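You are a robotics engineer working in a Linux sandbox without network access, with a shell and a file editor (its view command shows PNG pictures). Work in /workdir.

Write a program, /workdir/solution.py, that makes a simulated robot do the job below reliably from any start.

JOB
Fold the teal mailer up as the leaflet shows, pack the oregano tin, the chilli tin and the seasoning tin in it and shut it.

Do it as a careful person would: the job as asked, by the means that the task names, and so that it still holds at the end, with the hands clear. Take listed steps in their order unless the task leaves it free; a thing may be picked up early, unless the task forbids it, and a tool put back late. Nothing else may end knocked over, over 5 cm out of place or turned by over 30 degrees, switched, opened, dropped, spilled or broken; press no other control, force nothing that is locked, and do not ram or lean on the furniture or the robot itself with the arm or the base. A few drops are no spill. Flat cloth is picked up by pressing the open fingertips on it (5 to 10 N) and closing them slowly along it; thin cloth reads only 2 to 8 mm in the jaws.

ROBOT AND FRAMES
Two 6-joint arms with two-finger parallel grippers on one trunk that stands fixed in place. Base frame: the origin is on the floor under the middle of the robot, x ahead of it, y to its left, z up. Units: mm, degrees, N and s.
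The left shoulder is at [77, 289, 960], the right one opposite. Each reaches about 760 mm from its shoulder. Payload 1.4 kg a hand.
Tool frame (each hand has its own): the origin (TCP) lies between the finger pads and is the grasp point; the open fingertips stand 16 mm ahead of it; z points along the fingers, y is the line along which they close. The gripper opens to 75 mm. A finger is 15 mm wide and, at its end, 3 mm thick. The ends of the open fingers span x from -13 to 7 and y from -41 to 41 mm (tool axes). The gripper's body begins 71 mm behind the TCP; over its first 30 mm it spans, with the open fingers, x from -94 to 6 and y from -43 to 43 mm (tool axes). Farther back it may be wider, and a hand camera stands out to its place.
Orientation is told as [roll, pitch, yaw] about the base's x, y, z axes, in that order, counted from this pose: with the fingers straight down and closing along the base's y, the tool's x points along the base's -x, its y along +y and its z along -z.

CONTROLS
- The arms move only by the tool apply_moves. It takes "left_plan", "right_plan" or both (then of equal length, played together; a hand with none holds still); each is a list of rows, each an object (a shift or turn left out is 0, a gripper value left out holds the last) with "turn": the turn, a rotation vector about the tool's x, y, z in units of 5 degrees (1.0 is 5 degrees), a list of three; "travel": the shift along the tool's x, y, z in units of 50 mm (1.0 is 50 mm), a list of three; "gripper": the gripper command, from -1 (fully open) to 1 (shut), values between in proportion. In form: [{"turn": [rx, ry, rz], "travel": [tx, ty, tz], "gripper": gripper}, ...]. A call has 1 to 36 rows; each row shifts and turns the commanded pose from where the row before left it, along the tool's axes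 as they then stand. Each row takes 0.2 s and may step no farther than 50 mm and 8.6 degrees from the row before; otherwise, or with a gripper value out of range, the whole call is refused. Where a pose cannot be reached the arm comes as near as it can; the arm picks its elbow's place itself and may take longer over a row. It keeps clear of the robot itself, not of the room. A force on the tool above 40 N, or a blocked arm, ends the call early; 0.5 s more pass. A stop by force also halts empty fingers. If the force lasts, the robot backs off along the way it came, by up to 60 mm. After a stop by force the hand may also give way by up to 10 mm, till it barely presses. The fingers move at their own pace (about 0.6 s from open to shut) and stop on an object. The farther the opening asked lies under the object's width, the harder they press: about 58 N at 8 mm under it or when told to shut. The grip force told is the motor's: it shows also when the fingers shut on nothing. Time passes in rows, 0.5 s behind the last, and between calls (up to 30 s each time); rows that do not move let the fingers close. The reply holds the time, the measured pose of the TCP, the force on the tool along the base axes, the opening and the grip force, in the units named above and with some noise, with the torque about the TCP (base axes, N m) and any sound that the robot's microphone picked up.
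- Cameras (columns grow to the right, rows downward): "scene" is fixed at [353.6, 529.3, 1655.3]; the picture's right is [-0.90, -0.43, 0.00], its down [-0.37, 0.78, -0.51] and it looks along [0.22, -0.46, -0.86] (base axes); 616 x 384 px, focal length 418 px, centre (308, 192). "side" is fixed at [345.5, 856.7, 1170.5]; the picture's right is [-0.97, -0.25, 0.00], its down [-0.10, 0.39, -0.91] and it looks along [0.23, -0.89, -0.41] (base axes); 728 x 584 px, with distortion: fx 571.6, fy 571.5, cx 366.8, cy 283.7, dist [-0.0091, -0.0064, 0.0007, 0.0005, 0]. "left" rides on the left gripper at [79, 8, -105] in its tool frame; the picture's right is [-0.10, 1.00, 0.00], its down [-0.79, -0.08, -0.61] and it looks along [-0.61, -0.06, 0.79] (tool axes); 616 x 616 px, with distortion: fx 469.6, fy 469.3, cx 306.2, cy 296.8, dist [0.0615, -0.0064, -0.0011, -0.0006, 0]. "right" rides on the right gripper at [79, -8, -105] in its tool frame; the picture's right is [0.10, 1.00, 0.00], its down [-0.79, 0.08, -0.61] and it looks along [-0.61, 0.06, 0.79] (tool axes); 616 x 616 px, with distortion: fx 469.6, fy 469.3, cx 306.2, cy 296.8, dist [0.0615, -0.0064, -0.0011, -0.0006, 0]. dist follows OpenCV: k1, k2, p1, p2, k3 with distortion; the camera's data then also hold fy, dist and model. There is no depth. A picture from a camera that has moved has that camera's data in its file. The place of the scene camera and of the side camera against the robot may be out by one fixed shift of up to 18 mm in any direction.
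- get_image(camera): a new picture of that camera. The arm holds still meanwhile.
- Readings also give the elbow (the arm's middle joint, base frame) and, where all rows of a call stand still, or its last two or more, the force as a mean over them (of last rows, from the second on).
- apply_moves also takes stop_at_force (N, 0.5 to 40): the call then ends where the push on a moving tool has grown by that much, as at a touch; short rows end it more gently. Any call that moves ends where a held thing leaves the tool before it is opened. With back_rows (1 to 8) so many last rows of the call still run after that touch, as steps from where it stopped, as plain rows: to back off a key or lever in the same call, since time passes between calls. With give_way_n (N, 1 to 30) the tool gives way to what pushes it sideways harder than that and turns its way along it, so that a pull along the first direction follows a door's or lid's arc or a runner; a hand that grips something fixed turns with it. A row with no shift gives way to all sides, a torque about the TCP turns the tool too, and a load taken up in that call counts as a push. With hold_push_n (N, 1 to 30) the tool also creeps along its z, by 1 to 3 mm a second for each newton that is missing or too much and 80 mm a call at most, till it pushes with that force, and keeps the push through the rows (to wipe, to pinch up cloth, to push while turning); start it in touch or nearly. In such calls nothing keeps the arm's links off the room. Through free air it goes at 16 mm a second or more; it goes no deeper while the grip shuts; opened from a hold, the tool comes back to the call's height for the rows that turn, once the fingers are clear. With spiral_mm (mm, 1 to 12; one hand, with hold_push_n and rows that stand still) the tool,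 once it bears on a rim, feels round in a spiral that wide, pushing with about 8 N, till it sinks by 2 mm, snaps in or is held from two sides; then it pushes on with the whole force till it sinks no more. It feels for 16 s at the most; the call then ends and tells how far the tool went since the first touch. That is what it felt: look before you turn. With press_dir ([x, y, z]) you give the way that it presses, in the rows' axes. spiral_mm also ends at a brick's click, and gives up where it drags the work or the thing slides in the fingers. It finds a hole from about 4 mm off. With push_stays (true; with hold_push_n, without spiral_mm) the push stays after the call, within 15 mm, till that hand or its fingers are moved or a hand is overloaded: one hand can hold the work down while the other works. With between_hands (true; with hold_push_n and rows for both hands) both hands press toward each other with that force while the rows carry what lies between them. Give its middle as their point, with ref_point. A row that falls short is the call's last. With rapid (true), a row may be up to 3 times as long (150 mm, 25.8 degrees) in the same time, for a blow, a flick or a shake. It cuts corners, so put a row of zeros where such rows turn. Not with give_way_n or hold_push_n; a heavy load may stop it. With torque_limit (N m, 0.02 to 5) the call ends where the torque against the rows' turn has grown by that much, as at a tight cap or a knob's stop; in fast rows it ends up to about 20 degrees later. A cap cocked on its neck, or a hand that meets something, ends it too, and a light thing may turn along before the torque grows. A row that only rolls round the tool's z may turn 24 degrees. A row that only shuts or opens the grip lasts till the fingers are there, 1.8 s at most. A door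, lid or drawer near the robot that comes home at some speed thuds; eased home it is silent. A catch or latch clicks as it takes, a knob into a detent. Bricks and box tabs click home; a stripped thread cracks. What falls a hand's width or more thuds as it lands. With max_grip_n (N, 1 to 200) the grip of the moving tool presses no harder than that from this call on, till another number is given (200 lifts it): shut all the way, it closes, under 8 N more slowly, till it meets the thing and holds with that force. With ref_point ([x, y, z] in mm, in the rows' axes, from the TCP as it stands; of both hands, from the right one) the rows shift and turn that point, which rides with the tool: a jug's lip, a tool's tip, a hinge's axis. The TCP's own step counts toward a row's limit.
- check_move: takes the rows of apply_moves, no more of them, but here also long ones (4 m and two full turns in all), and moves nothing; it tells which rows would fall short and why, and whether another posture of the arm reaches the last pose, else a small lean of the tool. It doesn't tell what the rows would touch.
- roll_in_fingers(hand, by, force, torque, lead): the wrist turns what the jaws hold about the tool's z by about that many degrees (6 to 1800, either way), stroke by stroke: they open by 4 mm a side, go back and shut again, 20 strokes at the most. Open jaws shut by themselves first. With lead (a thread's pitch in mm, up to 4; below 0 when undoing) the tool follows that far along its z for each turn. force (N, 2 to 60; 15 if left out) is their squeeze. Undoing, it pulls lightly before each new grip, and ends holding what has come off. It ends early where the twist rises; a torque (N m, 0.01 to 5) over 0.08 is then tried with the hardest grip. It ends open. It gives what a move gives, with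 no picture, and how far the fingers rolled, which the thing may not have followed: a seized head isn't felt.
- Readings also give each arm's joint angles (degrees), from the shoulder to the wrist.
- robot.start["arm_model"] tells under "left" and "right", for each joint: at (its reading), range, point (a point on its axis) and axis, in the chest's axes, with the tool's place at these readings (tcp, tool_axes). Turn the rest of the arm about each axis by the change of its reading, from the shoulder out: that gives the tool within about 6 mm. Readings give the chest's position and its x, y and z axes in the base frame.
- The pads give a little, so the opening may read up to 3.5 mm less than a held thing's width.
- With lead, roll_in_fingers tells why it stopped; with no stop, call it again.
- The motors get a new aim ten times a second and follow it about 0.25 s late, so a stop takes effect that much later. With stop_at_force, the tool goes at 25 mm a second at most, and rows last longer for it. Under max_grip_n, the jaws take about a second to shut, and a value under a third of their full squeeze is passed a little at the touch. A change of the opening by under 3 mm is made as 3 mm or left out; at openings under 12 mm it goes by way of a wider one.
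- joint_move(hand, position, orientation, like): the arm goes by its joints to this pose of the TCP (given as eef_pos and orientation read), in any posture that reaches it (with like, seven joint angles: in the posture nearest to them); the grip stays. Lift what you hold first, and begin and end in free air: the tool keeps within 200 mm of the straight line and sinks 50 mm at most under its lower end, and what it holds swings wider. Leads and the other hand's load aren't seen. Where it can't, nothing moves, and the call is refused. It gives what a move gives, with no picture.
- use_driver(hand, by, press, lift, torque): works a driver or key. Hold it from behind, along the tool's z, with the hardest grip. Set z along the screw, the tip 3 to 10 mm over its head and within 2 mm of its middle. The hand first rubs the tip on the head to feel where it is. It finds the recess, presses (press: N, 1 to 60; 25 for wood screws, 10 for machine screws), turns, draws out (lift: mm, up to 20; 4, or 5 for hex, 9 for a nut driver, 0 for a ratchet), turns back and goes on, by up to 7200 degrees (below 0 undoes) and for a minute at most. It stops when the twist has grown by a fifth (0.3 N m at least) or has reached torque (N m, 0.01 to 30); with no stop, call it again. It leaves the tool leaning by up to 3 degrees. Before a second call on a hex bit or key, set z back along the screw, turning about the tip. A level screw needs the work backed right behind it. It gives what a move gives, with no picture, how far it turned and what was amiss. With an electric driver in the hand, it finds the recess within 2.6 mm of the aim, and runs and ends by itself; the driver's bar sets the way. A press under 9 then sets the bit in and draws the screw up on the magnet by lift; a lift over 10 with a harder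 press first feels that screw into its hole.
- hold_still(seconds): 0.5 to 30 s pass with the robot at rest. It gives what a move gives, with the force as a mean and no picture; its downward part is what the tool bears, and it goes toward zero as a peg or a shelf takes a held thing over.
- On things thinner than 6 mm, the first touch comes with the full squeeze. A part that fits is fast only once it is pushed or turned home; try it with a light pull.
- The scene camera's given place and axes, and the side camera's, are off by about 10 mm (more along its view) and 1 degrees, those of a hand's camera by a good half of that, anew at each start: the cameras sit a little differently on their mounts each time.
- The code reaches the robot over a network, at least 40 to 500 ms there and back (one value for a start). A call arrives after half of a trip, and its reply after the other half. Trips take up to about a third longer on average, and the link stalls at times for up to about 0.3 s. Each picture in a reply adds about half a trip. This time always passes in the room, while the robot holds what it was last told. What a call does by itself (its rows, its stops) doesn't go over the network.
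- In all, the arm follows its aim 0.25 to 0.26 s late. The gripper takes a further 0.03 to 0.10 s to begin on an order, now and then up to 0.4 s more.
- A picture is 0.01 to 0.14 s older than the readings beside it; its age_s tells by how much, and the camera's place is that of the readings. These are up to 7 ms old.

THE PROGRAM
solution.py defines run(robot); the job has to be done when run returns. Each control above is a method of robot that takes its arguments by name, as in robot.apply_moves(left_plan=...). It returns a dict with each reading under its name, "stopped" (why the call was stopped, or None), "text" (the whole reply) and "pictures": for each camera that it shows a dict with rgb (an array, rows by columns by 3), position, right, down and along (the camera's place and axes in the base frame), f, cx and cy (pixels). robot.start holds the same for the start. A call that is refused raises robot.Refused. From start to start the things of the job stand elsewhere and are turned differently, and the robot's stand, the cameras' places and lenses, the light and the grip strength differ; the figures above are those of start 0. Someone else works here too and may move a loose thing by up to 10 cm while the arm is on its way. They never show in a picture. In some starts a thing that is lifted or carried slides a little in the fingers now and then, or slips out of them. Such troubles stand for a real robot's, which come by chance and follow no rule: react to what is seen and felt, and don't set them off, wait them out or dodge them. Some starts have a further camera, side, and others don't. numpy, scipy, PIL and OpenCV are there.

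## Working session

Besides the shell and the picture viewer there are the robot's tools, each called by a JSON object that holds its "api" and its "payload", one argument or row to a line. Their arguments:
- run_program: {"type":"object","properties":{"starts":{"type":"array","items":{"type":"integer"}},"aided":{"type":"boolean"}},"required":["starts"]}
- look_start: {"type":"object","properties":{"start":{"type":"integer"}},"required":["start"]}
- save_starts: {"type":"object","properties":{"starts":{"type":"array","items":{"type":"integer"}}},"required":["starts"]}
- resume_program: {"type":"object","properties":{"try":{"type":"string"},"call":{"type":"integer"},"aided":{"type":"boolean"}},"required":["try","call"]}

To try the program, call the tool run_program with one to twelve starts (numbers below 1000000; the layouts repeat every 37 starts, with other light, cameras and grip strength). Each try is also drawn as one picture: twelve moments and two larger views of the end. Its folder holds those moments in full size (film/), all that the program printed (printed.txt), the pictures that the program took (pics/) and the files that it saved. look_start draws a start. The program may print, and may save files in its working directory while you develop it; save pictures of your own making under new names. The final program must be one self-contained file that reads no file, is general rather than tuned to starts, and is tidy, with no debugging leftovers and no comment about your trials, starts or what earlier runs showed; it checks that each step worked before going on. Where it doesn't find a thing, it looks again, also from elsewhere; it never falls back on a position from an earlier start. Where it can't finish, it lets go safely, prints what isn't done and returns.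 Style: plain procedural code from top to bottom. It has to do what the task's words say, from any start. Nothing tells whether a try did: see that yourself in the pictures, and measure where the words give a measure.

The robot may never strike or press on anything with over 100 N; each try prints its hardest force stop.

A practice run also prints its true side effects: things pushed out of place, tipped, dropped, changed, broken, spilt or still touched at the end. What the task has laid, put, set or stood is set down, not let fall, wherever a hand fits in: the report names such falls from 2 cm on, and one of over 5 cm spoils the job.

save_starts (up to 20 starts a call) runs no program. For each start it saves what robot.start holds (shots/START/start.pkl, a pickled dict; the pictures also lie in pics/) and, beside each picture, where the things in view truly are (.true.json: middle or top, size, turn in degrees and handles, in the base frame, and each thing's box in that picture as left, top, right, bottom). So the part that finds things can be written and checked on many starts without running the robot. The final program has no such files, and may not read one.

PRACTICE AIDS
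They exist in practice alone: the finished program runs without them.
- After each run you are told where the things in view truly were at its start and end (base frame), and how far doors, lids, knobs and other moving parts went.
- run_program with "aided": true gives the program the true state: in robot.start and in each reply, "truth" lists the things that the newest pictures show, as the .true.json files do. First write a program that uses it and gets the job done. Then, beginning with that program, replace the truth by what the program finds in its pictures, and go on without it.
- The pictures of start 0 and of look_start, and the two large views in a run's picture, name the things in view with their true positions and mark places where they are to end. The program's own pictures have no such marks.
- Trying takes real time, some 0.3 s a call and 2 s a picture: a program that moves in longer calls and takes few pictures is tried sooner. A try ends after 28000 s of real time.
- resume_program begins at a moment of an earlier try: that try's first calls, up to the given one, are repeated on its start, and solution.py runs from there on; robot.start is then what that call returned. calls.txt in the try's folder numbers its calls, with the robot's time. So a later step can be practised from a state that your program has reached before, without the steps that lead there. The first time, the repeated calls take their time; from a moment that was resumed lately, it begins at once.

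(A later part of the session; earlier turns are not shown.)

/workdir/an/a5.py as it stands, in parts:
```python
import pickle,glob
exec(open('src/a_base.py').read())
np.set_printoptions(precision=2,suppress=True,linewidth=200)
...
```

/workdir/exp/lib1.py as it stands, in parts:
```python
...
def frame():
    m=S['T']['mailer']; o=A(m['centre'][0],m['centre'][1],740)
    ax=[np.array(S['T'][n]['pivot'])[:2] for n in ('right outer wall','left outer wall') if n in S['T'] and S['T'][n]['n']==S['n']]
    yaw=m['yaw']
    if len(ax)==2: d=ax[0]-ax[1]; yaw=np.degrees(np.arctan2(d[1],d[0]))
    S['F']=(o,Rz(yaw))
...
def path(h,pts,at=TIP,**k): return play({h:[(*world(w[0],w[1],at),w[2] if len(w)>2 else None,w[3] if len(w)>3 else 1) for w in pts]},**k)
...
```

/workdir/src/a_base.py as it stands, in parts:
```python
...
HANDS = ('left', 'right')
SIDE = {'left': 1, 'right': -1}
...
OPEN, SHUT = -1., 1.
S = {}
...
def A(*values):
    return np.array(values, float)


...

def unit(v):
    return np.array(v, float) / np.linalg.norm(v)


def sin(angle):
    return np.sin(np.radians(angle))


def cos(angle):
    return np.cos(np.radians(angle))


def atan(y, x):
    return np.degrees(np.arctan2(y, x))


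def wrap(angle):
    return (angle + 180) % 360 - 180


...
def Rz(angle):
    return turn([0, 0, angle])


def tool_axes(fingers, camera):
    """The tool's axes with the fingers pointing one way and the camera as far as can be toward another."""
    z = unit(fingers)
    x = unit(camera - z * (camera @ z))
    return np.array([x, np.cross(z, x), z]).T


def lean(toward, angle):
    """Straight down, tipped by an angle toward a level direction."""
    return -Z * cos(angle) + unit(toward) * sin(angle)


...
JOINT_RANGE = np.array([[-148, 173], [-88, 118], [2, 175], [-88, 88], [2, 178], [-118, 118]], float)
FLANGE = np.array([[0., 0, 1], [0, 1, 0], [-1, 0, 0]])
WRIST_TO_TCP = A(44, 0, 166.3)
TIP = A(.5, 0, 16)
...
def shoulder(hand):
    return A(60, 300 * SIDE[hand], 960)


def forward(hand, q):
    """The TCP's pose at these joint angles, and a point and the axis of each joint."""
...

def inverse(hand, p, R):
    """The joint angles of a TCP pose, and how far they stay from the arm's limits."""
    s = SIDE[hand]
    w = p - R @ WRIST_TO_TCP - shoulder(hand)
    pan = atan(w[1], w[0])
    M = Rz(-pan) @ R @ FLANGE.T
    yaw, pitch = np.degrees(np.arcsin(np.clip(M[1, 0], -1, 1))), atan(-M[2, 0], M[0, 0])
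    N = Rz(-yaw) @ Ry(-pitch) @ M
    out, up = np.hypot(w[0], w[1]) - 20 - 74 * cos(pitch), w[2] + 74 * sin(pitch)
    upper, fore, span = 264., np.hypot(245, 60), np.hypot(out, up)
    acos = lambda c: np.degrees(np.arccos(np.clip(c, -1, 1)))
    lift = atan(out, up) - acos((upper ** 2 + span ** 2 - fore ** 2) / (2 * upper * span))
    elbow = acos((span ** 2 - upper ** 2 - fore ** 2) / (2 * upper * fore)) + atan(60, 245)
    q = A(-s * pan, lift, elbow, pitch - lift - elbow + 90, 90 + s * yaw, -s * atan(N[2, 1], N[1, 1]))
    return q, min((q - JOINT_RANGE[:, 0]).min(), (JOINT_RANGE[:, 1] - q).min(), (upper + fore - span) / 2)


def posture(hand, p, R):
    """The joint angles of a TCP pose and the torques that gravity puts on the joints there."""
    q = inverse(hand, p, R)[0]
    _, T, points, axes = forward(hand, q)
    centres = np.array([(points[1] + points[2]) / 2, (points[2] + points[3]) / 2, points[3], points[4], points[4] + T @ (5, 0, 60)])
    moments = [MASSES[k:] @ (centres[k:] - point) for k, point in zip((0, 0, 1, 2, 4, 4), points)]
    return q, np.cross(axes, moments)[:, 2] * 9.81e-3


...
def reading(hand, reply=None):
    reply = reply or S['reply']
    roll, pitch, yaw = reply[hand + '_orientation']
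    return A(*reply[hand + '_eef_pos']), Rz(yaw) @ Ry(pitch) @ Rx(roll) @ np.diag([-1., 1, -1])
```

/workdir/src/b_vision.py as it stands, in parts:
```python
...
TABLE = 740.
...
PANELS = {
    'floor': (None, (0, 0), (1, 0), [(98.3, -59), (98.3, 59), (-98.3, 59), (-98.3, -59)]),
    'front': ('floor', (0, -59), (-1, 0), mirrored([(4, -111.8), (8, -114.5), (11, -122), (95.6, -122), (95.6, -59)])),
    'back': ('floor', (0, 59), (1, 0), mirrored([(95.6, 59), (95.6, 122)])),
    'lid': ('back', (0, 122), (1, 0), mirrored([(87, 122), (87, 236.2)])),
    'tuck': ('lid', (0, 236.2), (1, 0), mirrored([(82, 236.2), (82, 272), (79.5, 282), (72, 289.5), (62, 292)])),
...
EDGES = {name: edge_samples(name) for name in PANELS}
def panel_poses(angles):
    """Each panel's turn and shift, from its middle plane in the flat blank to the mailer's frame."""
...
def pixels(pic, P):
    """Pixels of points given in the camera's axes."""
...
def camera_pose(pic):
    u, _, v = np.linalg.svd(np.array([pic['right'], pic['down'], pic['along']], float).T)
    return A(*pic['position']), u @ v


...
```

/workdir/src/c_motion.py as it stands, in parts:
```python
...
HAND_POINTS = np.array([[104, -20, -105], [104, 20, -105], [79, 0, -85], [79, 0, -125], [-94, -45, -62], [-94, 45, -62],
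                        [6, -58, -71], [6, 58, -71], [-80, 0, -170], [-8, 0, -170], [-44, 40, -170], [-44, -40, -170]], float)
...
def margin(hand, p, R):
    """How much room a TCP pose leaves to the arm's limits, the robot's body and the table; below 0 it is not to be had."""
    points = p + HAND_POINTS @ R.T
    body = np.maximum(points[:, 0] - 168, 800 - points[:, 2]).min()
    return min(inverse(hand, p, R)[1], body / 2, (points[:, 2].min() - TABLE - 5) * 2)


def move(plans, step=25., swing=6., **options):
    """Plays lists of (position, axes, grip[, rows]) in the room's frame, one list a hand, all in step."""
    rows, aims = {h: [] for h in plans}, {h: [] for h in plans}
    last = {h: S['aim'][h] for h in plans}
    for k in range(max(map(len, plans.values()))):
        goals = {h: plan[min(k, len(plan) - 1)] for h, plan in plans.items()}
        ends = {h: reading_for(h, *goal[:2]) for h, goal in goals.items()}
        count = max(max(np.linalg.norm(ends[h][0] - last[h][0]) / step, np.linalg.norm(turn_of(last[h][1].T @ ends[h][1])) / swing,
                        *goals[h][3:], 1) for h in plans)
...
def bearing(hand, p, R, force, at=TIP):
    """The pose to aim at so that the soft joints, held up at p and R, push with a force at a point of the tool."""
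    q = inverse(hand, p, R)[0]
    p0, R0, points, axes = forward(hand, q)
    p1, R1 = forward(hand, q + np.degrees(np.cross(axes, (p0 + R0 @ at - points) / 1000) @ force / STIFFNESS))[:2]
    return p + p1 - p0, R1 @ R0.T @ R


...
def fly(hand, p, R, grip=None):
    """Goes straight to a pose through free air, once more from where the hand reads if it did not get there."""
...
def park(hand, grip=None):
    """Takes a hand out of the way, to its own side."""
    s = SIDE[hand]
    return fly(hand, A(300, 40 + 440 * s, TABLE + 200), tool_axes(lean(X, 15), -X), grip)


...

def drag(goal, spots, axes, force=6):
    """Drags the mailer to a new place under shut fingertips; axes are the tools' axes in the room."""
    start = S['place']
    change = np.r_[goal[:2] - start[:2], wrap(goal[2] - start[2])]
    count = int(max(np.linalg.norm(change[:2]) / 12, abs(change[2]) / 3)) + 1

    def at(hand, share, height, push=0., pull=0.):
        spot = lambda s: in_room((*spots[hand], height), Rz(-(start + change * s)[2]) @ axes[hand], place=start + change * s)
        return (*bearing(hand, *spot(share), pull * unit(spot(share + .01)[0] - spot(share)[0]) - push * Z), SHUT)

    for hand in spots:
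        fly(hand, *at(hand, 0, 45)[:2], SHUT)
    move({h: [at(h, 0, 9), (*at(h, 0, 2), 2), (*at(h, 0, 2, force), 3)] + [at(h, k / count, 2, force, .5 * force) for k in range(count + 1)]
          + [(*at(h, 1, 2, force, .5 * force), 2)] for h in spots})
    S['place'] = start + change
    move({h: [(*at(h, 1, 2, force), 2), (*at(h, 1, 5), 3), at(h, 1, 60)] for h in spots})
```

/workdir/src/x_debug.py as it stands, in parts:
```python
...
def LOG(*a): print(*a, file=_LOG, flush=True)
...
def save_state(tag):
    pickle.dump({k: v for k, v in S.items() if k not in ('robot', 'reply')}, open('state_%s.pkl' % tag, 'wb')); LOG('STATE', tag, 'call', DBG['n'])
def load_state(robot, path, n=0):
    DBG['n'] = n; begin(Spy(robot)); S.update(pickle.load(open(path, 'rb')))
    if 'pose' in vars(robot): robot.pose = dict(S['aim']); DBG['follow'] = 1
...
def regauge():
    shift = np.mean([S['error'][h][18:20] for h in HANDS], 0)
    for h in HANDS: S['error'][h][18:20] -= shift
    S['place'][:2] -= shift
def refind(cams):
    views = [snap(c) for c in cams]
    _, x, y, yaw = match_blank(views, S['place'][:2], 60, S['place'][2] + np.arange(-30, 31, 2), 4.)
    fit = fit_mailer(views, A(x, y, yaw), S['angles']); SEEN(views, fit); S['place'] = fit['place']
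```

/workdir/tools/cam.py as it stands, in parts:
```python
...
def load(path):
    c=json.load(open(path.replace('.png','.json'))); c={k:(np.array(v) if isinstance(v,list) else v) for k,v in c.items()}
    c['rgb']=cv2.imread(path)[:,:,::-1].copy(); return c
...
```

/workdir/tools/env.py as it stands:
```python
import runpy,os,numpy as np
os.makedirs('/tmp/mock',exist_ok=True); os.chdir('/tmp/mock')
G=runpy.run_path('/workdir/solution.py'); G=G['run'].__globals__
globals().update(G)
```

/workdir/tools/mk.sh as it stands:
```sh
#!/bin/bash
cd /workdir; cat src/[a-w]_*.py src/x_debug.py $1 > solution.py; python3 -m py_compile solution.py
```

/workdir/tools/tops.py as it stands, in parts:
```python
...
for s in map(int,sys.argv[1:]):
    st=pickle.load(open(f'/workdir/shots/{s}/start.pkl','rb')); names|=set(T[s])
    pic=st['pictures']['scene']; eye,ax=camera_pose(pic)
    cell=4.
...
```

View /workdir/view/a.png

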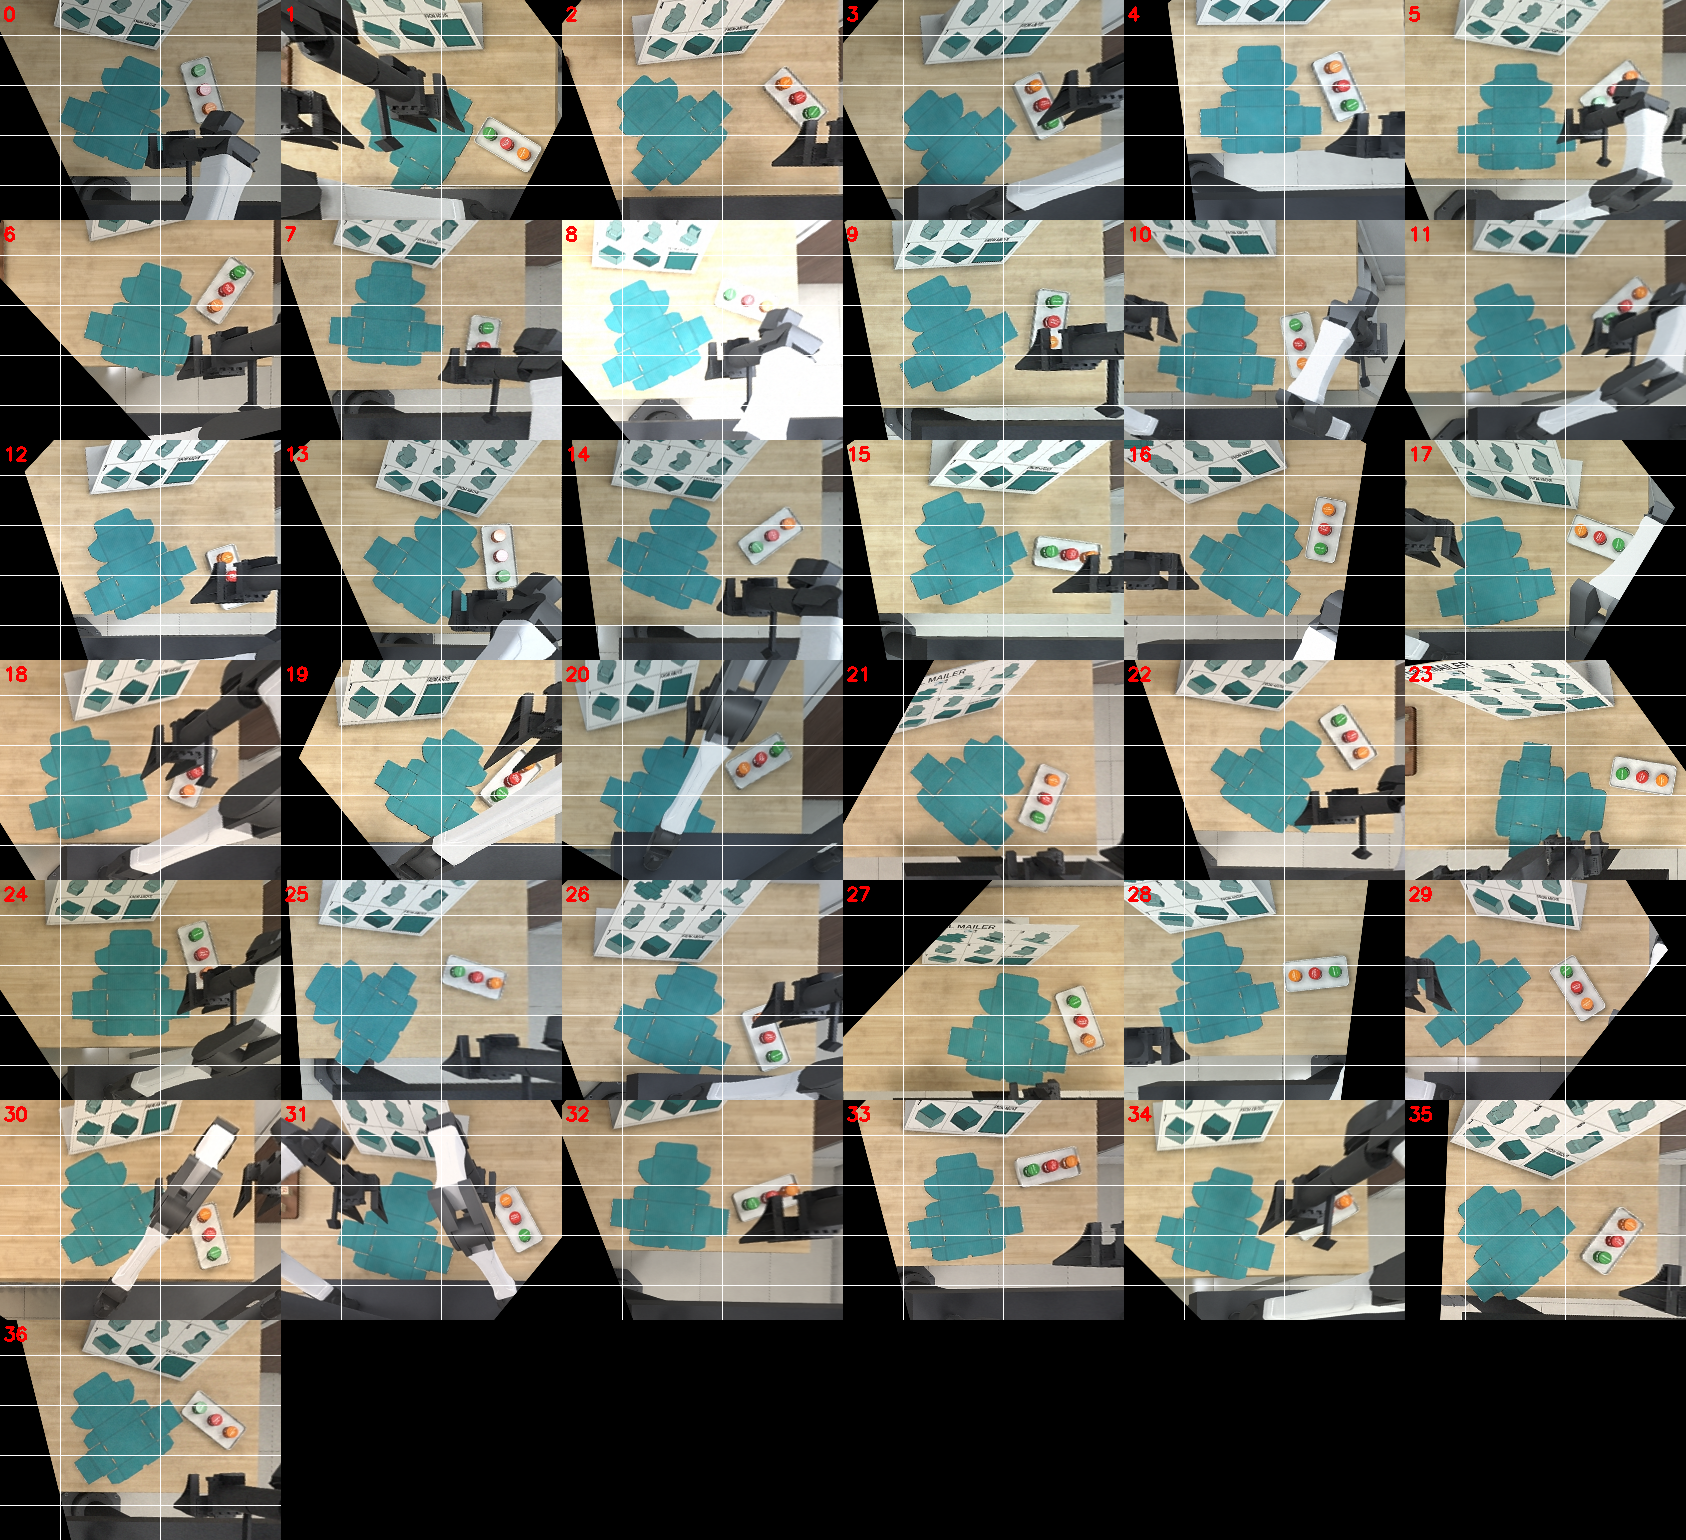

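```bash
cd /workdir && python3 - <<'E'
s=open('src/c_motion.py').read()
i=s.index('def drag(')
s=s[:i].rstrip()+'\n'
open('src/c_motion.py','w').write(s)
E
cat > src/d_place.py <<'E'


# ---------------------------------------------------------------- moving the mailer about

CELL = 5.
GRID = A(500, 80), 600


def room_at(xy):
    """How far points of the table are from anything that stands on it."""
    index = np.int32(np.clip(np.round((xy[..., :2] - GRID[0] + GRID[1]) / CELL), 0, len(S['room']) - 1))
    return S['room'][index[..., 1], index[..., 0]]


def placed(places, points):
    """Where points of the mailer's frame lie on the table for each of many places."""
    c, s = cos(places[..., 2:]), sin(places[..., 2:])
    return np.stack([places[..., :1] + c * points[..., 0] - s * points[..., 1], places[..., 1:2] + s * points[..., 0] + c * points[..., 1]], -1)


def card_points(angles, every=3):
    """Points along the rims of all panels, in the mailer's frame."""
    return np.concatenate([EDGES[name][0][::every] @ R.T + t for name, (R, t) in panel_poses(angles).items()])


def room_for(places, points):
    """How much room the mailer has at each of many places, to other things and to the table's edge."""
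    return np.minimum(room_at(placed(places, points)).min(-1), places[..., 0] - S['edge'] - 60)


def apart(places, goal):
    return np.hypot(*(places[..., :2] - goal[:2]).T).T + 2.2 * abs(wrap(places[..., 2] - goal[2]))


def pushes():
    """Pushes on the flat blank's rim: the point, its outward normal, and the blank's places on the way, in its own frame."""
    points, normals, cut = (np.concatenate([EDGES[name][k][1::3] for name in PANELS]) for k in range(3))
    rim = card_points({}, 1)[:, :2]
    centre, radius = A(0, 48), 135.
    found = []
    for point, normal in zip(points[cut, :2], normals[cut, :2]):
        if np.linalg.norm(rim - point - 22 * normal, axis=1).min() > 18 and max(abs(point)) > 100 \
                and min(np.linalg.norm(rim - point - 12 * normal @ Rz(a)[:2, :2], axis=1).min() for a in (-45, 45)) < 9.2:
            for slant in (-25, 0, 25):
                force, arm = -Rz(slant)[:2, :2] @ normal, point - centre
                spin = (arm[0] * force[1] - arm[1] * force[0]) / radius ** 2 + 1e-7
                speed = np.linalg.norm(force + spin * A(-arm[1], arm[0]))
                pivot = centre + A(-force[1], force[0]) / spin
                yaws = np.degrees(spin / speed) * np.arange(0, 201, 20.)
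                found.append((point, normal, np.array([[*(pivot - Rz(yaw)[:2, :2] @ pivot), yaw] for yaw in yaws])))
    return map(np.array, zip(*found))


def pushing_axes(hand, xy):
    out = np.r_[xy - shoulder(hand)[:2], 0]
    return tool_axes(lean(out, np.clip((np.linalg.norm(out) - 410) / 4, 0, 22)), Rz(-60 * SIDE[hand]) @ -unit(out))


def best_push(goal):
    """The first of up to three pushes that bring the flat blank nearest to a place: hand, point, normal and way."""
    points, normals, ways = pushes()
    rim = card_points({}, 4)
    least = min(8, room_for(S['place'], rim))
    beam, best = [(S['place'], None, 0.)], (apart(S['place'], goal), None)
    for depth in range(3):
        ends = []
        for place, first, spent in beam:
            places = np.dstack([placed(place, ways[..., :2].reshape(-1, 2)).reshape(*ways.shape[:2], 2), place[2] + ways[..., 2]])
            tips = placed(places, (points + 10 * normals)[:, None, None])[:, :, 0]
            fine = (room_for(places, rim) >= least) & (room_at(tips) > 25) & (tips[..., 0] > max(S['edge'] + 8, 225))
            for hand in HANDS:
                reach = np.linalg.norm(tips - shoulder(hand)[:2], axis=-1)
                costs = np.where(np.minimum.accumulate(fine & (reach > 240) & (reach < 555), 1), apart(places, goal), np.inf)
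                costs = costs[:, 1:] + spent + 12 + .6 * np.arange(len(ways[0]) - 1)
                for k in np.argsort(costs, None)[:150]:
                    i, j = np.unravel_index(k, costs.shape)
                    ends.append((costs[i, j], places[i, j + 1], first or (hand, points[i], normals[i], places[i, :j + 2]), spent + 12 + .6 * j))
        beam = []
        for cost, place, first, spent in sorted(ends, key=lambda end: end[0]):
            if cost < best[0]:
                best = cost, first
            if np.isfinite(cost) and len(beam) < 14 and all(apart(place, other[0]) > 45 for other in beam):
                beam.append((place, first, spent))
    return best[1]


def push(hand, point, normal, way):
    """Pushes the flat blank by its rim with the shut fingertips, which slide lightly on the table."""
    def pose(place, off, height, press=0., drag=0.):
        tip = np.r_[placed(place, (point + off * normal)[None])[0], TABLE + height]
        R = pushing_axes(hand, tip[:2])
        return (*bearing(hand, tip - R @ TIP, R, -press * Z - drag * Rz(place[2]) @ A(*normal, 0)), SHUT)

    fly(hand, *pose(way[0], 14, 50)[:2], SHUT)
    move({hand: [pose(way[0], 14, 8), (*pose(way[0], 14, 0, 1.5), 3)] + [(*pose(place, 4, 0, 1.5, 1.5), 2) for place in way]
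          + [(*pose(way[-1], 14, 3), 3), pose(way[-1], 20, 60)]})
    S['place'] = way[-1]
E
cat >> src/x_debug.py <<'E'
def truth_room(tray, leaflet, edge):
    n = int(2 * GRID[1] / CELL) + 1; free = np.ones((n, n), np.uint8)
    P = lambda xy: np.int32((xy - GRID[0] + GRID[1]) / CELL)
    cv2.fillPoly(free, [P(placed(A(*tray), np.array([[60, 125], [60, -125], [-60, -125], [-60, 125.]])))], 0)
    free[:, P(A(leaflet, 0))[0]:] = 0; free[:, :P(A(100, 0))[0]] = 0; free[P(A(0, 560))[1]:] = 0
    S['room'] = cv2.distanceTransform(free, cv2.DIST_L2, 5) * CELL; S['edge'] = edge
def overview(hand='left'):
    c = placed(S['place'], A(0, 50)[None])[0]
    out = unit(np.r_[c - shoulder(hand)[:2], 0]); R = tool_axes(lean(out, 25), -out)
    fly(hand, np.r_[c, TABLE + 190], R, SHUT); refind([hand])
E
cat > exp/e8.py <<'E'


def run(robot):
    import time
    load_state(robot, '/workdir/runs/011_start12/state_cal.pkl', 57); regauge(); truth_room((390, -296, -73), 720, 245)
    goal = A(400, 150, -15); last = None
    for k in range(8):
        t = time.time(); act = best_push(goal)
        if act is None: break
        LOG('push', act[0], act[1], act[2], act[3][-1], len(act[3]), 'cpu %.1f' % (time.time() - t))
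        if act[0] == 'right': park('left')
        push(*act)
        if act[0] == 'right': park('right')
        overview(); LOG(S['place'])
        if apart(S['place'], goal) < 25: break
    save_state('placed')
E
tools/mk.sh exp/e8.py && python3 tools/mock.py 12; grep -v '^#' /tmp/mock/log.txt
```

```text
sim time 13.100000000000001 calls 4
push left [134.8  62. ] [ 0. -1.] [424.8 136.5 -22.9] 11 cpu 1.8
[394.9 155.5 -22.1]
STATE placed call 61
```

```bash
cd /workdir && python3 - <<'E'
s=open('src/d_place.py').read()
a=s.index("    rim = card_points({}, 1)[:, :2]"); b=s.index("            for slant in")
s=s[:a]+'''    outlines = [np.float32(panel[3]) for panel in PANELS.values()]
    outside = lambda p: -max(cv2.pointPolygonTest(outline, tuple(p), True) for outline in outlines)
    centre, radius = A(0, 48), 135.
    found = []
    for point, normal in zip(points[cut, :2], normals[cut, :2]):
        if outside(point + 24 * normal) > 22 and all(abs(outside(point + 8 * normal + s * normal[::-1] * (1, -1)) - 8) < 1.5 for s in (-9, 9)):
'''+s[b:]
open('src/d_place.py','w').write(s)
E
tools/mk.sh exp/e8.py && python3 tools/mock.py 12; grep -v '^#' /tmp/mock/log.txt
```

```text
sim time 92.8 calls 38
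push right [229.5  30.6] [1. 0.] [365.9 112.6 -49.4] 6 cpu 1.2
[339.2 142.9 -49.7]
push left [175.7 -55.9] [ 0. -1.] [401.1 155.2 -18.5] 9 cpu 1.0
[370.3 174.  -18. ]
push left [-140.5  181. ] [-1.  0.] [393.8 144.2 -26.5] 4 cpu 1.1
[364.  162.9 -25.5]
push right [ -18.9 -122. ] [ 0. -1.] [417.4 204.5 -14.6] 5 cpu 0.9
[384.3 217.4 -13.6]
push left [-108.9  221.4] [-0.3  0.9] [410.7 144.6 -24.8] 6 cpu 1.0
[378.8 170.  -25.4]
push right [  55.9 -122. ] [ 0. -1.] [417.7 195.1 -10.1] 5 cpu 1.0
[384.7 214.3  -9.9]
push left [-64.5 291.4] [-0.2  1. ] [389.6 181.4 -22.6] 5 cpu 0.8
[357.9 196.6 -21.5]
push left [-64.5 291.4] [-0.2  1. ] [348.9 117.1 -20.6] 5 cpu 1.0
[317.4 149.1 -22.4]
STATE placed call 95
```

{"api": "resume_program", "payload": {
  "try": "runs/011_start12",
  "call": 57,
  "aided": true
}}

```text
start 12: the program ran to its end; ended at 258 s after 44 calls; force stops 0; side effects: none; picture: runs/021_start12/film.png
truly, at the start (base frame, mm): teal mailer middle [379.0, 58.0, 741.0], turned -66.0 degrees; oregano tin middle [316.0, -319.0, 753.0], turned -66.0 degrees; teal mailer inside top [383.0, 60.0, 743.0], turned -66.0 degrees; chilli tin middle [390.0, -296.0, 753.0], turned -83.0 degrees; seasoning tin middle [465.0, -273.0, 753.0], turned -69.0 degrees; teal mailer front wall middle [297.0, 21.0, 741.0], turned to 0.0 degrees (shut 90.0, open 0.0); teal mailer left front ear middle [248.0, 132.0, 741.0], turned to -0.0 degrees (shut 90.0, open 0.0); teal mailer left outer wall middle [326.0, 177.0, 741.0], turned to -0.0 degrees (shut 90.0, open 0.0); teal mailer right front ear middle [348.0, -89.0, 741.0], turned to -0.0 degrees (shut 90.0, open 0.0); teal mailer left wall top middle [312.0, 209.0, 741.0], turned to 0.0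 degrees (shut 90.0, open 0.0); narrow packing tray middle [390.0, -296.0, 745.0], turned -73.0 degrees; teal mailer right outer wall middle [433.0, -60.0, 741.0], turned to -0.0 degrees (shut 90.0, open 0.0); teal mailer back wall middle [462.0, 96.0, 741.0], turned to -0.0 degrees (shut 90.0, open 0.0); teal mailer left inner wall middle [297.0, 240.0, 741.0], turned to 0.0 degrees (shut 90.0, open 0.0); teal mailer left back ear middle [411.0, 206.0, 741.0], turned to 0.0 degrees (shut 90.0, open 0.0); teal mailer right wall top middle [447.0, -92.0, 741.0], turned to 0.0 degrees (shut 90.0, open 0.0)
truly, at the end (base frame, mm): teal mailer middle [426.0, 150.0, 742.0], turned -34.0 degrees; oregano tin middle [316.0, -319.0, 753.0], turned -66.0 degrees; teal mailer inside top [428.0, 154.0, 743.0], turned -34.0 degrees; chilli tin middle [390.0, -296.0, 753.0], turned -83.0 degrees; seasoning tin middle [465.0, -273.0, 753.0], turned -69.0 degrees; teal mailer back wall middle [477.0, 225.0, 742.0], turned to -0.0 degrees (shut 90.0, open 0.0); teal mailer left outer wall middle [318.0, 223.0, 742.0], turned to -0.0 degrees (shut 90.0, open 0.0); teal mailer left back ear middle [375.0, 292.0, 742.0], turned to 0.0 degrees (shut 90.0, open 0.0); teal mailer front wall middle [375.0, 75.0, 742.0], turned to -0.0 degrees (shut 90.0, open 0.0); teal mailer right back ear middle [576.0, 156.0, 742.0], turned to 0.0 degrees (shut 90.0, open 0.0); teal mailer right outer wall middle [534.0, 78.0, 742.0], turned to 0.0 degrees (shut 90.0, open 0.0); teal mailer lid middle [526.0, 299.0, 742.0], turned to 0.0 degrees (shut 90.0, open 0.0); narrow packing tray middle [390.0, -296.0, 745.0], turned -73.0 degrees; teal mailer left wall top middle [289.0, 242.0, 742.0],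 turned to 0.0 degrees (shut 90.0, open 0.0); teal mailer left front ear middle [276.0, 144.0, 742.0], turned to 0.0 degrees (shut 90.0, open 0.0); teal mailer left lid wing middle [435.0, 361.0, 742.0], turned to 0.0 degrees (shut 90.0, open 0.0)
truly, parts that move: teal mailer front wall turns from 90 (shut) to 0 (open) degrees: 0 at the start, 0 to 0 on the way, -0 at the end; teal mailer left front ear turns from 90 (shut) to 0 (open) degrees: -0 at the start, -0 to -0 on the way, 0 at the end; teal mailer left outer wall turns from 90 (shut) to 0 (open) degrees: -0 at the start, -0 to -0 on the way, -0 at the end; teal mailer right front ear turns from 90 (shut) to 0 (open) degrees: -0 at the start, -0 to -0 on the way, 0 at the end; teal mailer left wall top turns from 90 (shut) to 0 (open) degrees: 0 at the start, 0 to 0 on the way, 0 at the end; teal mailer right outer wall turns from 90 (shut) to 0 (open) degrees: -0 at the start, -0 to -0 on the way, 0 at the end; teal mailer back wall turns from 90 (shut) to 0 (open) degrees: -0 at the start, -0 to -0 on the way, -0 at the end; teal mailer left inner wall turns from 90 (shut) to 0 (open) degrees: 0 at the start, 0 to 0 on the way, 0 at the end
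```

```bash
cd /workdir && D=$(ls -d runs/* | tail -1); grep -v 'w0 | M' $D/log.txt | cut -c1-200; grep -E 'reach|stop' $D/log.txt | cut -c1-250
```

```text
push right [229.5  30.6] [1. 0.] [365.9 112.6 -49.4] 6 cpu 0.9
#63 look 129/131 moved [ 15.7 -19.1 -12.4] sd [1.7 2.1 0.4]  | M[376  81 742] y-63 t0 
[361.6  88.2 -61.8]
push right [206.4 -54.5] [ 0. -1.] [396.1 125.6 -37.3] 8 cpu 0.7
#69 look 135/136 moved [ -2.2 -48.8 -23.7] sd [1.4 2.  0.3]  | M[379  82 742] y-62 t0 
[364.8  88.1 -61.1]
push right [206.4 -54.5] [ 0. -1.] [398.8 125.9 -36.6] 8 cpu 0.7
#75 look 134/135 moved [ -2.8 -47.5 -23.1] sd [1.4 2.  0.3]  | M[382  83 742] y-61 t0 
[368.2  89.5 -59.8]
push right [206.4 -54.5] [ 0. -1.] [401.4 128.  -35.3] 8 cpu 0.6
#81 look 134/135 moved [ -1.8 -47.8 -22.7] sd [1.4 2.  0.3]  | M[386  84 742] y-59 t0 
[372.3  90.1 -58. ]
push right [206.4 -54.5] [ 0. -1.] [396.9 117.  -40.6] 6 cpu 0.6
#87 look 123/126 moved [  0.7 -33.  -15.8] sd [1.6 2.  0.4]  | M[390  85 742] y-57 t0 
[376.   91.5 -56.4]
push right [206.4 -54.5] [ 0. -1.] [399.8 119.1 -38.9] 6 cpu 0.7
#93 look 148/151 moved [ 10.6 -10.5  -5.6] sd [1.5 1.9 0.3]  | M[416  99 742] y-45 t0 
[401.5 104.3 -44.6]
push left [ 132.5 -113.8] [ 0.5 -0.9] [423.5 184.4 -34.6] 6 cpu 0.6
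#97 look 143/149 moved [ 2.5 -5.4 -1.9] sd [1.4 1.8 0.3]  | M[437 173 742] y-38 t0 
[422.4 178.5 -36.5]
push left [-49.1 292. ] [0. 1.] [403.5 143.7 -16.1] 7 cpu 0.8
#101 look 141/144 moved [  4.8  14.1 -17.1] sd [1.5 2.  0.3]  | M[426 150 742] y-34 t0 
[412.  155.8 -33.1]
STATE placed call 101
```

```bash
cd /workdir && python3 - <<'E'
s=open('src/a_base.py').read()
a=s.index("def inverse("); b=s.index("def posture(")
s=s[:a]+'''def inverse(hand, p, R):
    """The joint angles of TCP poses, and how far they stay from the arm's limits."""
    s = SIDE[hand]
    w, U = p - R @ WRIST_TO_TCP - shoulder(hand), R @ FLANGE.T
    pan = atan(w[..., 1], w[..., 0])
    ahead = cos(pan) * U[..., 0, 0] + sin(pan) * U[..., 1, 0]
    across = cos(pan)[..., None] * U[..., 1, :] - sin(pan)[..., None] * U[..., 0, :]
    acos = lambda c: np.degrees(np.arccos(np.clip(c, -1, 1)))
    yaw, pitch, roll = 90 - acos(across[..., 0]), atan(-U[..., 2, 0], ahead), atan(-across[..., 2], across[..., 1])
    out, up = np.hypot(w[..., 0], w[..., 1]) - 20 - 74 * cos(pitch), w[..., 2] + 74 * sin(pitch)
    upper, fore, span = 264., np.hypot(245, 60), np.hypot(out, up)
    lift = atan(out, up) - acos((upper ** 2 + span ** 2 - fore ** 2) / (2 * upper * span))
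    elbow = acos((span ** 2 - upper ** 2 - fore ** 2) / (2 * upper * fore)) + atan(60, 245)
    q = np.stack([-s * pan, lift, elbow, pitch - lift - elbow + 90, 90 + s * yaw, -s * roll], -1)
    return q, np.minimum(np.minimum(q - JOINT_RANGE[:, 0], JOINT_RANGE[:, 1] - q).min(-1), (upper + fore - span) / 2)


'''+s[b:]
s=s.replace('''def unit(v):
    return np.array(v, float) / np.linalg.norm(v)''','''def unit(v):
    return np.array(v, float) / np.linalg.norm(v, axis=-1, keepdims=True)''')
s=s.replace('''    x = unit(camera - z * (camera @ z))
    return np.array([x, np.cross(z, x), z]).T''','''    x = unit(camera - z * (camera * z).sum(-1, keepdims=True))
    return np.stack([x, np.cross(z, x), z], -1)''')
open('src/a_base.py','w').write(s)
s=open('src/c_motion.py').read()
a=s.index("    points = p + HAND_POINTS @ R.T\n    body"); b=s.index("def move(")
s=s[:a]+'''    points = p[..., None, :] + HAND_POINTS @ np.swapaxes(R, -1, -2)
    body = np.maximum(points[..., 0] - 168, 800 - points[..., 2]) / 2
    return np.minimum(inverse(hand, p, R)[1], np.minimum(body, (points[..., 2] - TABLE - 5) * 2).min(-1))


'''+s[b:]
open('src/c_motion.py','w').write(s)
s=open('src/d_place.py').read()
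a=s.index("def pushing_axes(")
s=s[:a]+'''def pushing_pose(hand, places, point, normal, side, off=4., height=0.):
    """The TCP poses with the shut fingers' flat side at a point of the rim, leaning along the rim where the reach needs it."""
    level = lambda xy: np.concatenate([xy, 0 * xy[..., :1]], -1)
    tip = level(placed(places, (point + off * normal)[..., None, :])[..., 0, :]) + (TABLE + height) * Z
    out = level(placed(places * (0, 0, 1), normal[..., None, :])[..., 0, :])
    along, arm = np.cross(Z, out), level((tip - shoulder(hand))[..., :2])
    far = np.clip((np.linalg.norm(arm, axis=-1, keepdims=True) - 420) / 250, 0, .35)
    R = tool_axes(-Z - .12 * out + far * along * (along * unit(arm)).sum(-1, keepdims=True), side * along)
    return tip - R @ TIP, R


def best_push(goal):
    """The first of up to three pushes that bring the flat blank nearest to a place."""
    points, normals, ways = pushes()
    rim = card_points({}, 4)
    least = min(8, room_for(S['place'], rim))
    beam, best = [(S['place'], None, 0.)], (apart(S['place'], goal), None)
    for depth in range(3):
        ends = []
        for place, first, spent in beam:
            places = np.dstack([placed(place, ways[..., :2].reshape(-1, 2)).reshape(*ways.shape[:2], 2), place[2] + ways[..., 2]])
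            fine = room_for(places, rim) >= least
            for hand, side in ((h, s) for h in HANDS for s in (1, -1)):
                p, R = pushing_pose(hand, places, points[:, None], normals[:, None], side, 10.)
                able = fine & (room_at(p) > 25) & (p[..., 0] > S['edge'] + 8) & (margin(hand, p, R) > 6)
                costs = np.where(np.minimum.accumulate(able, 1), apart(places, goal), np.inf)
                costs = costs[:, 1:] + spent + 12 + .6 * np.arange(len(ways[0]) - 1)
                for k in np.argsort(costs, None)[:100]:
                    i, j = np.unravel_index(k, costs.shape)
                    ends.append((costs[i, j], places[i, j + 1], first or (hand, points[i], normals[i], side, places[i, :j + 2]), spent + 12 + .6 * j))
        beam = []
        for cost, place, first, spent in sorted(ends, key=lambda end: end[0]):
            if cost < best[0]:
                best = cost, first
            if np.isfinite(cost) and len(beam) < 14 and all(apart(place, other[0]) > 45 for other in beam):
                beam.append((place, first, spent))
    return best[1]


def push(hand, point, normal, side, way):
    """Pushes the flat blank by its rim with the shut fingertips, which slide lightly on the table."""
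    def pose(place, off, height, press=0., drag=0.):
        force = -press * Z - drag * Rz(place[2]) @ A(*normal, 0)
        return (*bearing(hand, *pushing_pose(hand, place, point, normal, side, off, height), force), SHUT)

    fly(hand, *pose(way[0], 12, 50)[:2], SHUT)
    move({hand: [pose(way[0], 12, 8), (*pose(way[0], 12, 0, 2), 3)] + [(*pose(place, 3, 0, 2, 2), 2) for place in way]
          + [(*pose(way[-1], 12, 3), 3), pose(way[-1], 18, 60)]})
    S['place'] = way[-1]
'''
open('src/d_place.py','w').write(s)
E
sed -i 's/act\[3\]\[-1\], len(act\[3\])/act[3], act[4][-1], len(act[4])/' exp/e8.py
tools/mk.sh exp/e8.py && python3 - <<'E'
exec(open('/workdir/tools/env.py').read())
rng=np.random.default_rng(0)
for h in HANDS:
    q=A(10,30,100,30,80,20)+rng.uniform(-30,30,6); p,R=forward(h,q)[:2]; print(abs(inverse(h,p,R)[0]-q).max(), margin(h,p,R), margin(h,np.array([p,p]),np.array([R,R])))
E
python3 tools/mock.py 12; grep -v '^#' /tmp/mock/log.txt | head -5
```

```text
2.842170943040401e-14 33.11071979960147 [33.1 33.1]
2.842170943040401e-14 31.895654572733918 [31.9 31.9]
call 8 left margin (-0.8, 28, [32.0, 79.0, 14.0, 68.0, 100.0, 13.0], [550.0, 14.0, 819.0])
sim time 84.6 calls 36
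push right [229.5  30.6] [1. 0.] -1 [365.9 112.6 -49.4] 6 cpu 1.3
[339.2 142.9 -49.7]
push left [175.7 -55.9] [ 0. -1.] -1 [401.1 155.2 -18.5] 9 cpu 1.3
[370.3 174.  -18. ]
push right [ -18.9 -122. ] [ 0. -1.] -1 [417.8 222.3  -7.1] 5 cpu 1.1
```

{"api": "resume_program", "payload": {
  "try": "runs/011_start12",
  "call": 57,
  "aided": true
}}

```text
start 12: the program ran to its end; ended at 172 s after 20 calls; force stops 0; side effects: none; picture: runs/022_start12/film.png
truly, at the start (base frame, mm): teal mailer middle [379.0, 58.0, 741.0], turned -66.0 degrees; oregano tin middle [316.0, -319.0, 753.0], turned -66.0 degrees; teal mailer inside top [383.0, 60.0, 743.0], turned -66.0 degrees; chilli tin middle [390.0, -296.0, 753.0], turned -83.0 degrees; seasoning tin middle [465.0, -273.0, 753.0], turned -69.0 degrees; teal mailer front wall middle [297.0, 21.0, 741.0], turned to 0.0 degrees (shut 90.0, open 0.0); teal mailer left front ear middle [248.0, 132.0, 741.0], turned to -0.0 degrees (shut 90.0, open 0.0); teal mailer left outer wall middle [326.0, 177.0, 741.0], turned to -0.0 degrees (shut 90.0, open 0.0); teal mailer right front ear middle [348.0, -89.0, 741.0], turned to -0.0 degrees (shut 90.0, open 0.0); teal mailer left wall top middle [312.0, 209.0, 741.0], turned to 0.0 degrees (shut 90.0, open 0.0); narrow packing tray middle [390.0, -296.0, 745.0], turned -73.0 degrees; teal mailer right outer wall middle [433.0, -60.0, 741.0], turned to -0.0 degrees (shut 90.0, open 0.0); teal mailer back wall middle [462.0, 96.0, 741.0], turned to -0.0 degrees (shut 90.0, open 0.0); teal mailer left inner wall middle [297.0, 240.0, 741.0], turned to 0.0 degrees (shut 90.0, open 0.0); teal mailer left back ear middle [411.0, 206.0, 741.0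], turned to 0.0 degrees (shut 90.0, open 0.0); teal mailer right wall top middle [447.0, -92.0, 741.0], turned to 0.0 degrees (shut 90.0, open 0.0)
truly, at the end (base frame, mm): teal mailer middle [414.0, 143.0, 742.0], turned -19.0 degrees; oregano tin middle [316.0, -319.0, 753.0], turned -66.0 degrees; teal mailer inside top [416.0, 147.0, 743.0], turned -19.0 degrees; chilli tin middle [390.0, -296.0, 753.0], turned -83.0 degrees; seasoning tin middle [465.0, -273.0, 753.0], turned -69.0 degrees; teal mailer back wall middle [444.0, 229.0, 741.0], turned to 0.0 degrees (shut 90.0, open 0.0); teal mailer left back ear middle [329.0, 267.0, 742.0], turned to 0.0 degrees (shut 90.0, open 0.0); teal mailer right back ear middle [558.0, 188.0, 742.0], turned to 0.0 degrees (shut 90.0, open 0.0); teal mailer lid middle [472.0, 313.0, 742.0], turned to 0.0 degrees (shut 90.0, open 0.0); teal mailer left outer wall middle [291.0, 185.0, 742.0], turned to 0.0 degrees (shut 90.0, open 0.0); teal mailer front wall middle [385.0, 58.0, 742.0], turned to -0.0 degrees (shut 90.0, open 0.0); teal mailer right outer wall middle [537.0, 101.0, 742.0], turned to 0.0 degrees (shut 90.0, open 0.0); narrow packing tray middle [390.0, -296.0, 745.0], turned -73.0 degrees; teal mailer left wall top middle [258.0, 196.0, 742.0], turned to -0.0 degrees (shut 90.0, open 0.0); teal mailer left lid wing middle [368.0, 349.0, 742.0], turned to 0.0 degrees (shut 90.0, open 0.0); teal mailer right wall top middle [570.0, 90.0, 742.0], turned to -0.0 degrees (shut 90.0, open 0.0)
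truly, parts that move: teal mailer front wall turns from 90 (shut) to 0 (open) degrees: 0 at the start, 0 to 0 on the way, -0 at the end; teal mailer left front ear turns from 90 (shut) to 0 (open) degrees: -0 at the start, -0 to -0 on the way, 0 at the end; teal mailer left outer wall turns from 90 (shut) to 0 (open) degrees: -0 at the start, -0 to -0 on the way, 0 at the end; teal mailer right front ear turns from 90 (shut) to 0 (open) degrees: -0 at the start, -0 to -0 on the way, 0 at the end; teal mailer left wall top turns from 90 (shut) to 0 (open) degrees: 0 at the start, 0 to 0 on the way, -0 at the end; teal mailer right outer wall turns from 90 (shut) to 0 (open) degrees: -0 at the start, -0 to -0 on the way, 0 at the end; teal mailer back wall turns from 90 (shut) to 0 (open) degrees: -0 at the start, -0 to -0 on the way, 0 at the end; teal mailer left inner wall turns from 90 (shut) to 0 (open) degrees: 0 at the start, 0 to 0 on the way, 0 at the end
```

```bash
cd /workdir && D=$(ls -d runs/* | tail -1); grep -v 'w0 | M' $D/log.txt | cut -c1-200; grep -E 'reach|stop' $D/log.txt | cut -c1-250
```

```text
push right [229.5  30.6] [1. 0.] -1 [365.9 112.6 -49.4] 6 cpu 1.4
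#63 look 118/127 moved [ -2.8 -12.3 -11.8] sd [1.6 2.  0.4]  | M[369  99 742] y-62 t0 
[354.8 106.7 -61.2]
push left [125.  148.5] [ 0.8 -0.6] -1 [399.2 164.9 -19.5] 11 cpu 1.5
#69 look 146/150 moved [ -8.2  -4.3 -10.5] sd [1.5 1.8 0.3]  | M[405 159 742] y-31 t0 
[390.1 163.6 -30.1]
push left [175.7 -55.9] [ 0. -1.] -1 [412.3 172.3 -18.3] 4 cpu 1.2
#73 look 144/148 moved [-8.4  4.5 -4.1] sd [1.5 1.8 0.3]  | M[420 174 742] y-23 t0 
[405.8 179.2 -22.4]
push left [-49.1 292. ] [0. 1.] 1 [399.  149.2 -17.7] 3 cpu 1.1
#77 look 142/152 moved [ 1.5  0.4 -0.3] sd [1.6 1.9 0.4]  | M[414 143 742] y-19 t0 
[400.6 149.1 -18. ]
STATE placed call 77
#71 t158 L[203.5 -19.7  57.4] F[-7.  1.  3.] w0 | M[420 174 742] y-23 t0  left hand out of reach, approached as far as the arm can: row 19 (row 19: the arm can't take that pose from this posture; short by 7.0 mm and 0.0 degrees)
```

```bash
cd /workdir && python3 - <<'E'
import cv2,sys,glob,pickle,numpy as np
sys.path.insert(0,'tools')
exec(open('/workdir/tools/env.py').read())
out=[]
for s in range(37):
    st=pickle.load(open(f'/workdir/shots/{s}/start.pkl','rb'))
    for cam in ('side','scene'):
        if cam not in st['pictures']: continue
        pic=st['pictures'][cam]; eye,ax=camera_pose(pic)
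        for h in HANDS:
            p,R=reading(h,st); c=p+R@A(-30,0,-60); C=(c-eye)@ax; uv=pixels(pic,C); d=unit(c-eye)@R
            H,W=pic['rgb'].shape[:2]; r=int(125*pic['f']/C[2])
            if C[2]>100 and r<uv[0]<W-r and r<uv[1]<H-r: out.append((abs(d[0])*r,abs(d[1])*r,d,r,uv,pic['rgb']))
ims=[]
for key in (0,1):
  for o in sorted(out,key=lambda o:-o[key]*abs(o[2][key])**3)[:3]:
    u,v=np.int32(o[4]); r=o[3]; im=cv2.resize(o[5][v-r:v+r,u-r:u+r,::-1],(400,400),interpolation=cv2.INTER_CUBIC)
    im=np.uint8(255*(im/255.)**.55); cv2.putText(im,str(o[2].round(2)),(4,16),0,.5,(0,0,255),1); ims.append(im)
cv2.imwrite('/workdir/view/a.png',np.vstack([np.hstack(ims[:3]),np.hstack(ims[3:])]))
E
```

```text
(no output)
```

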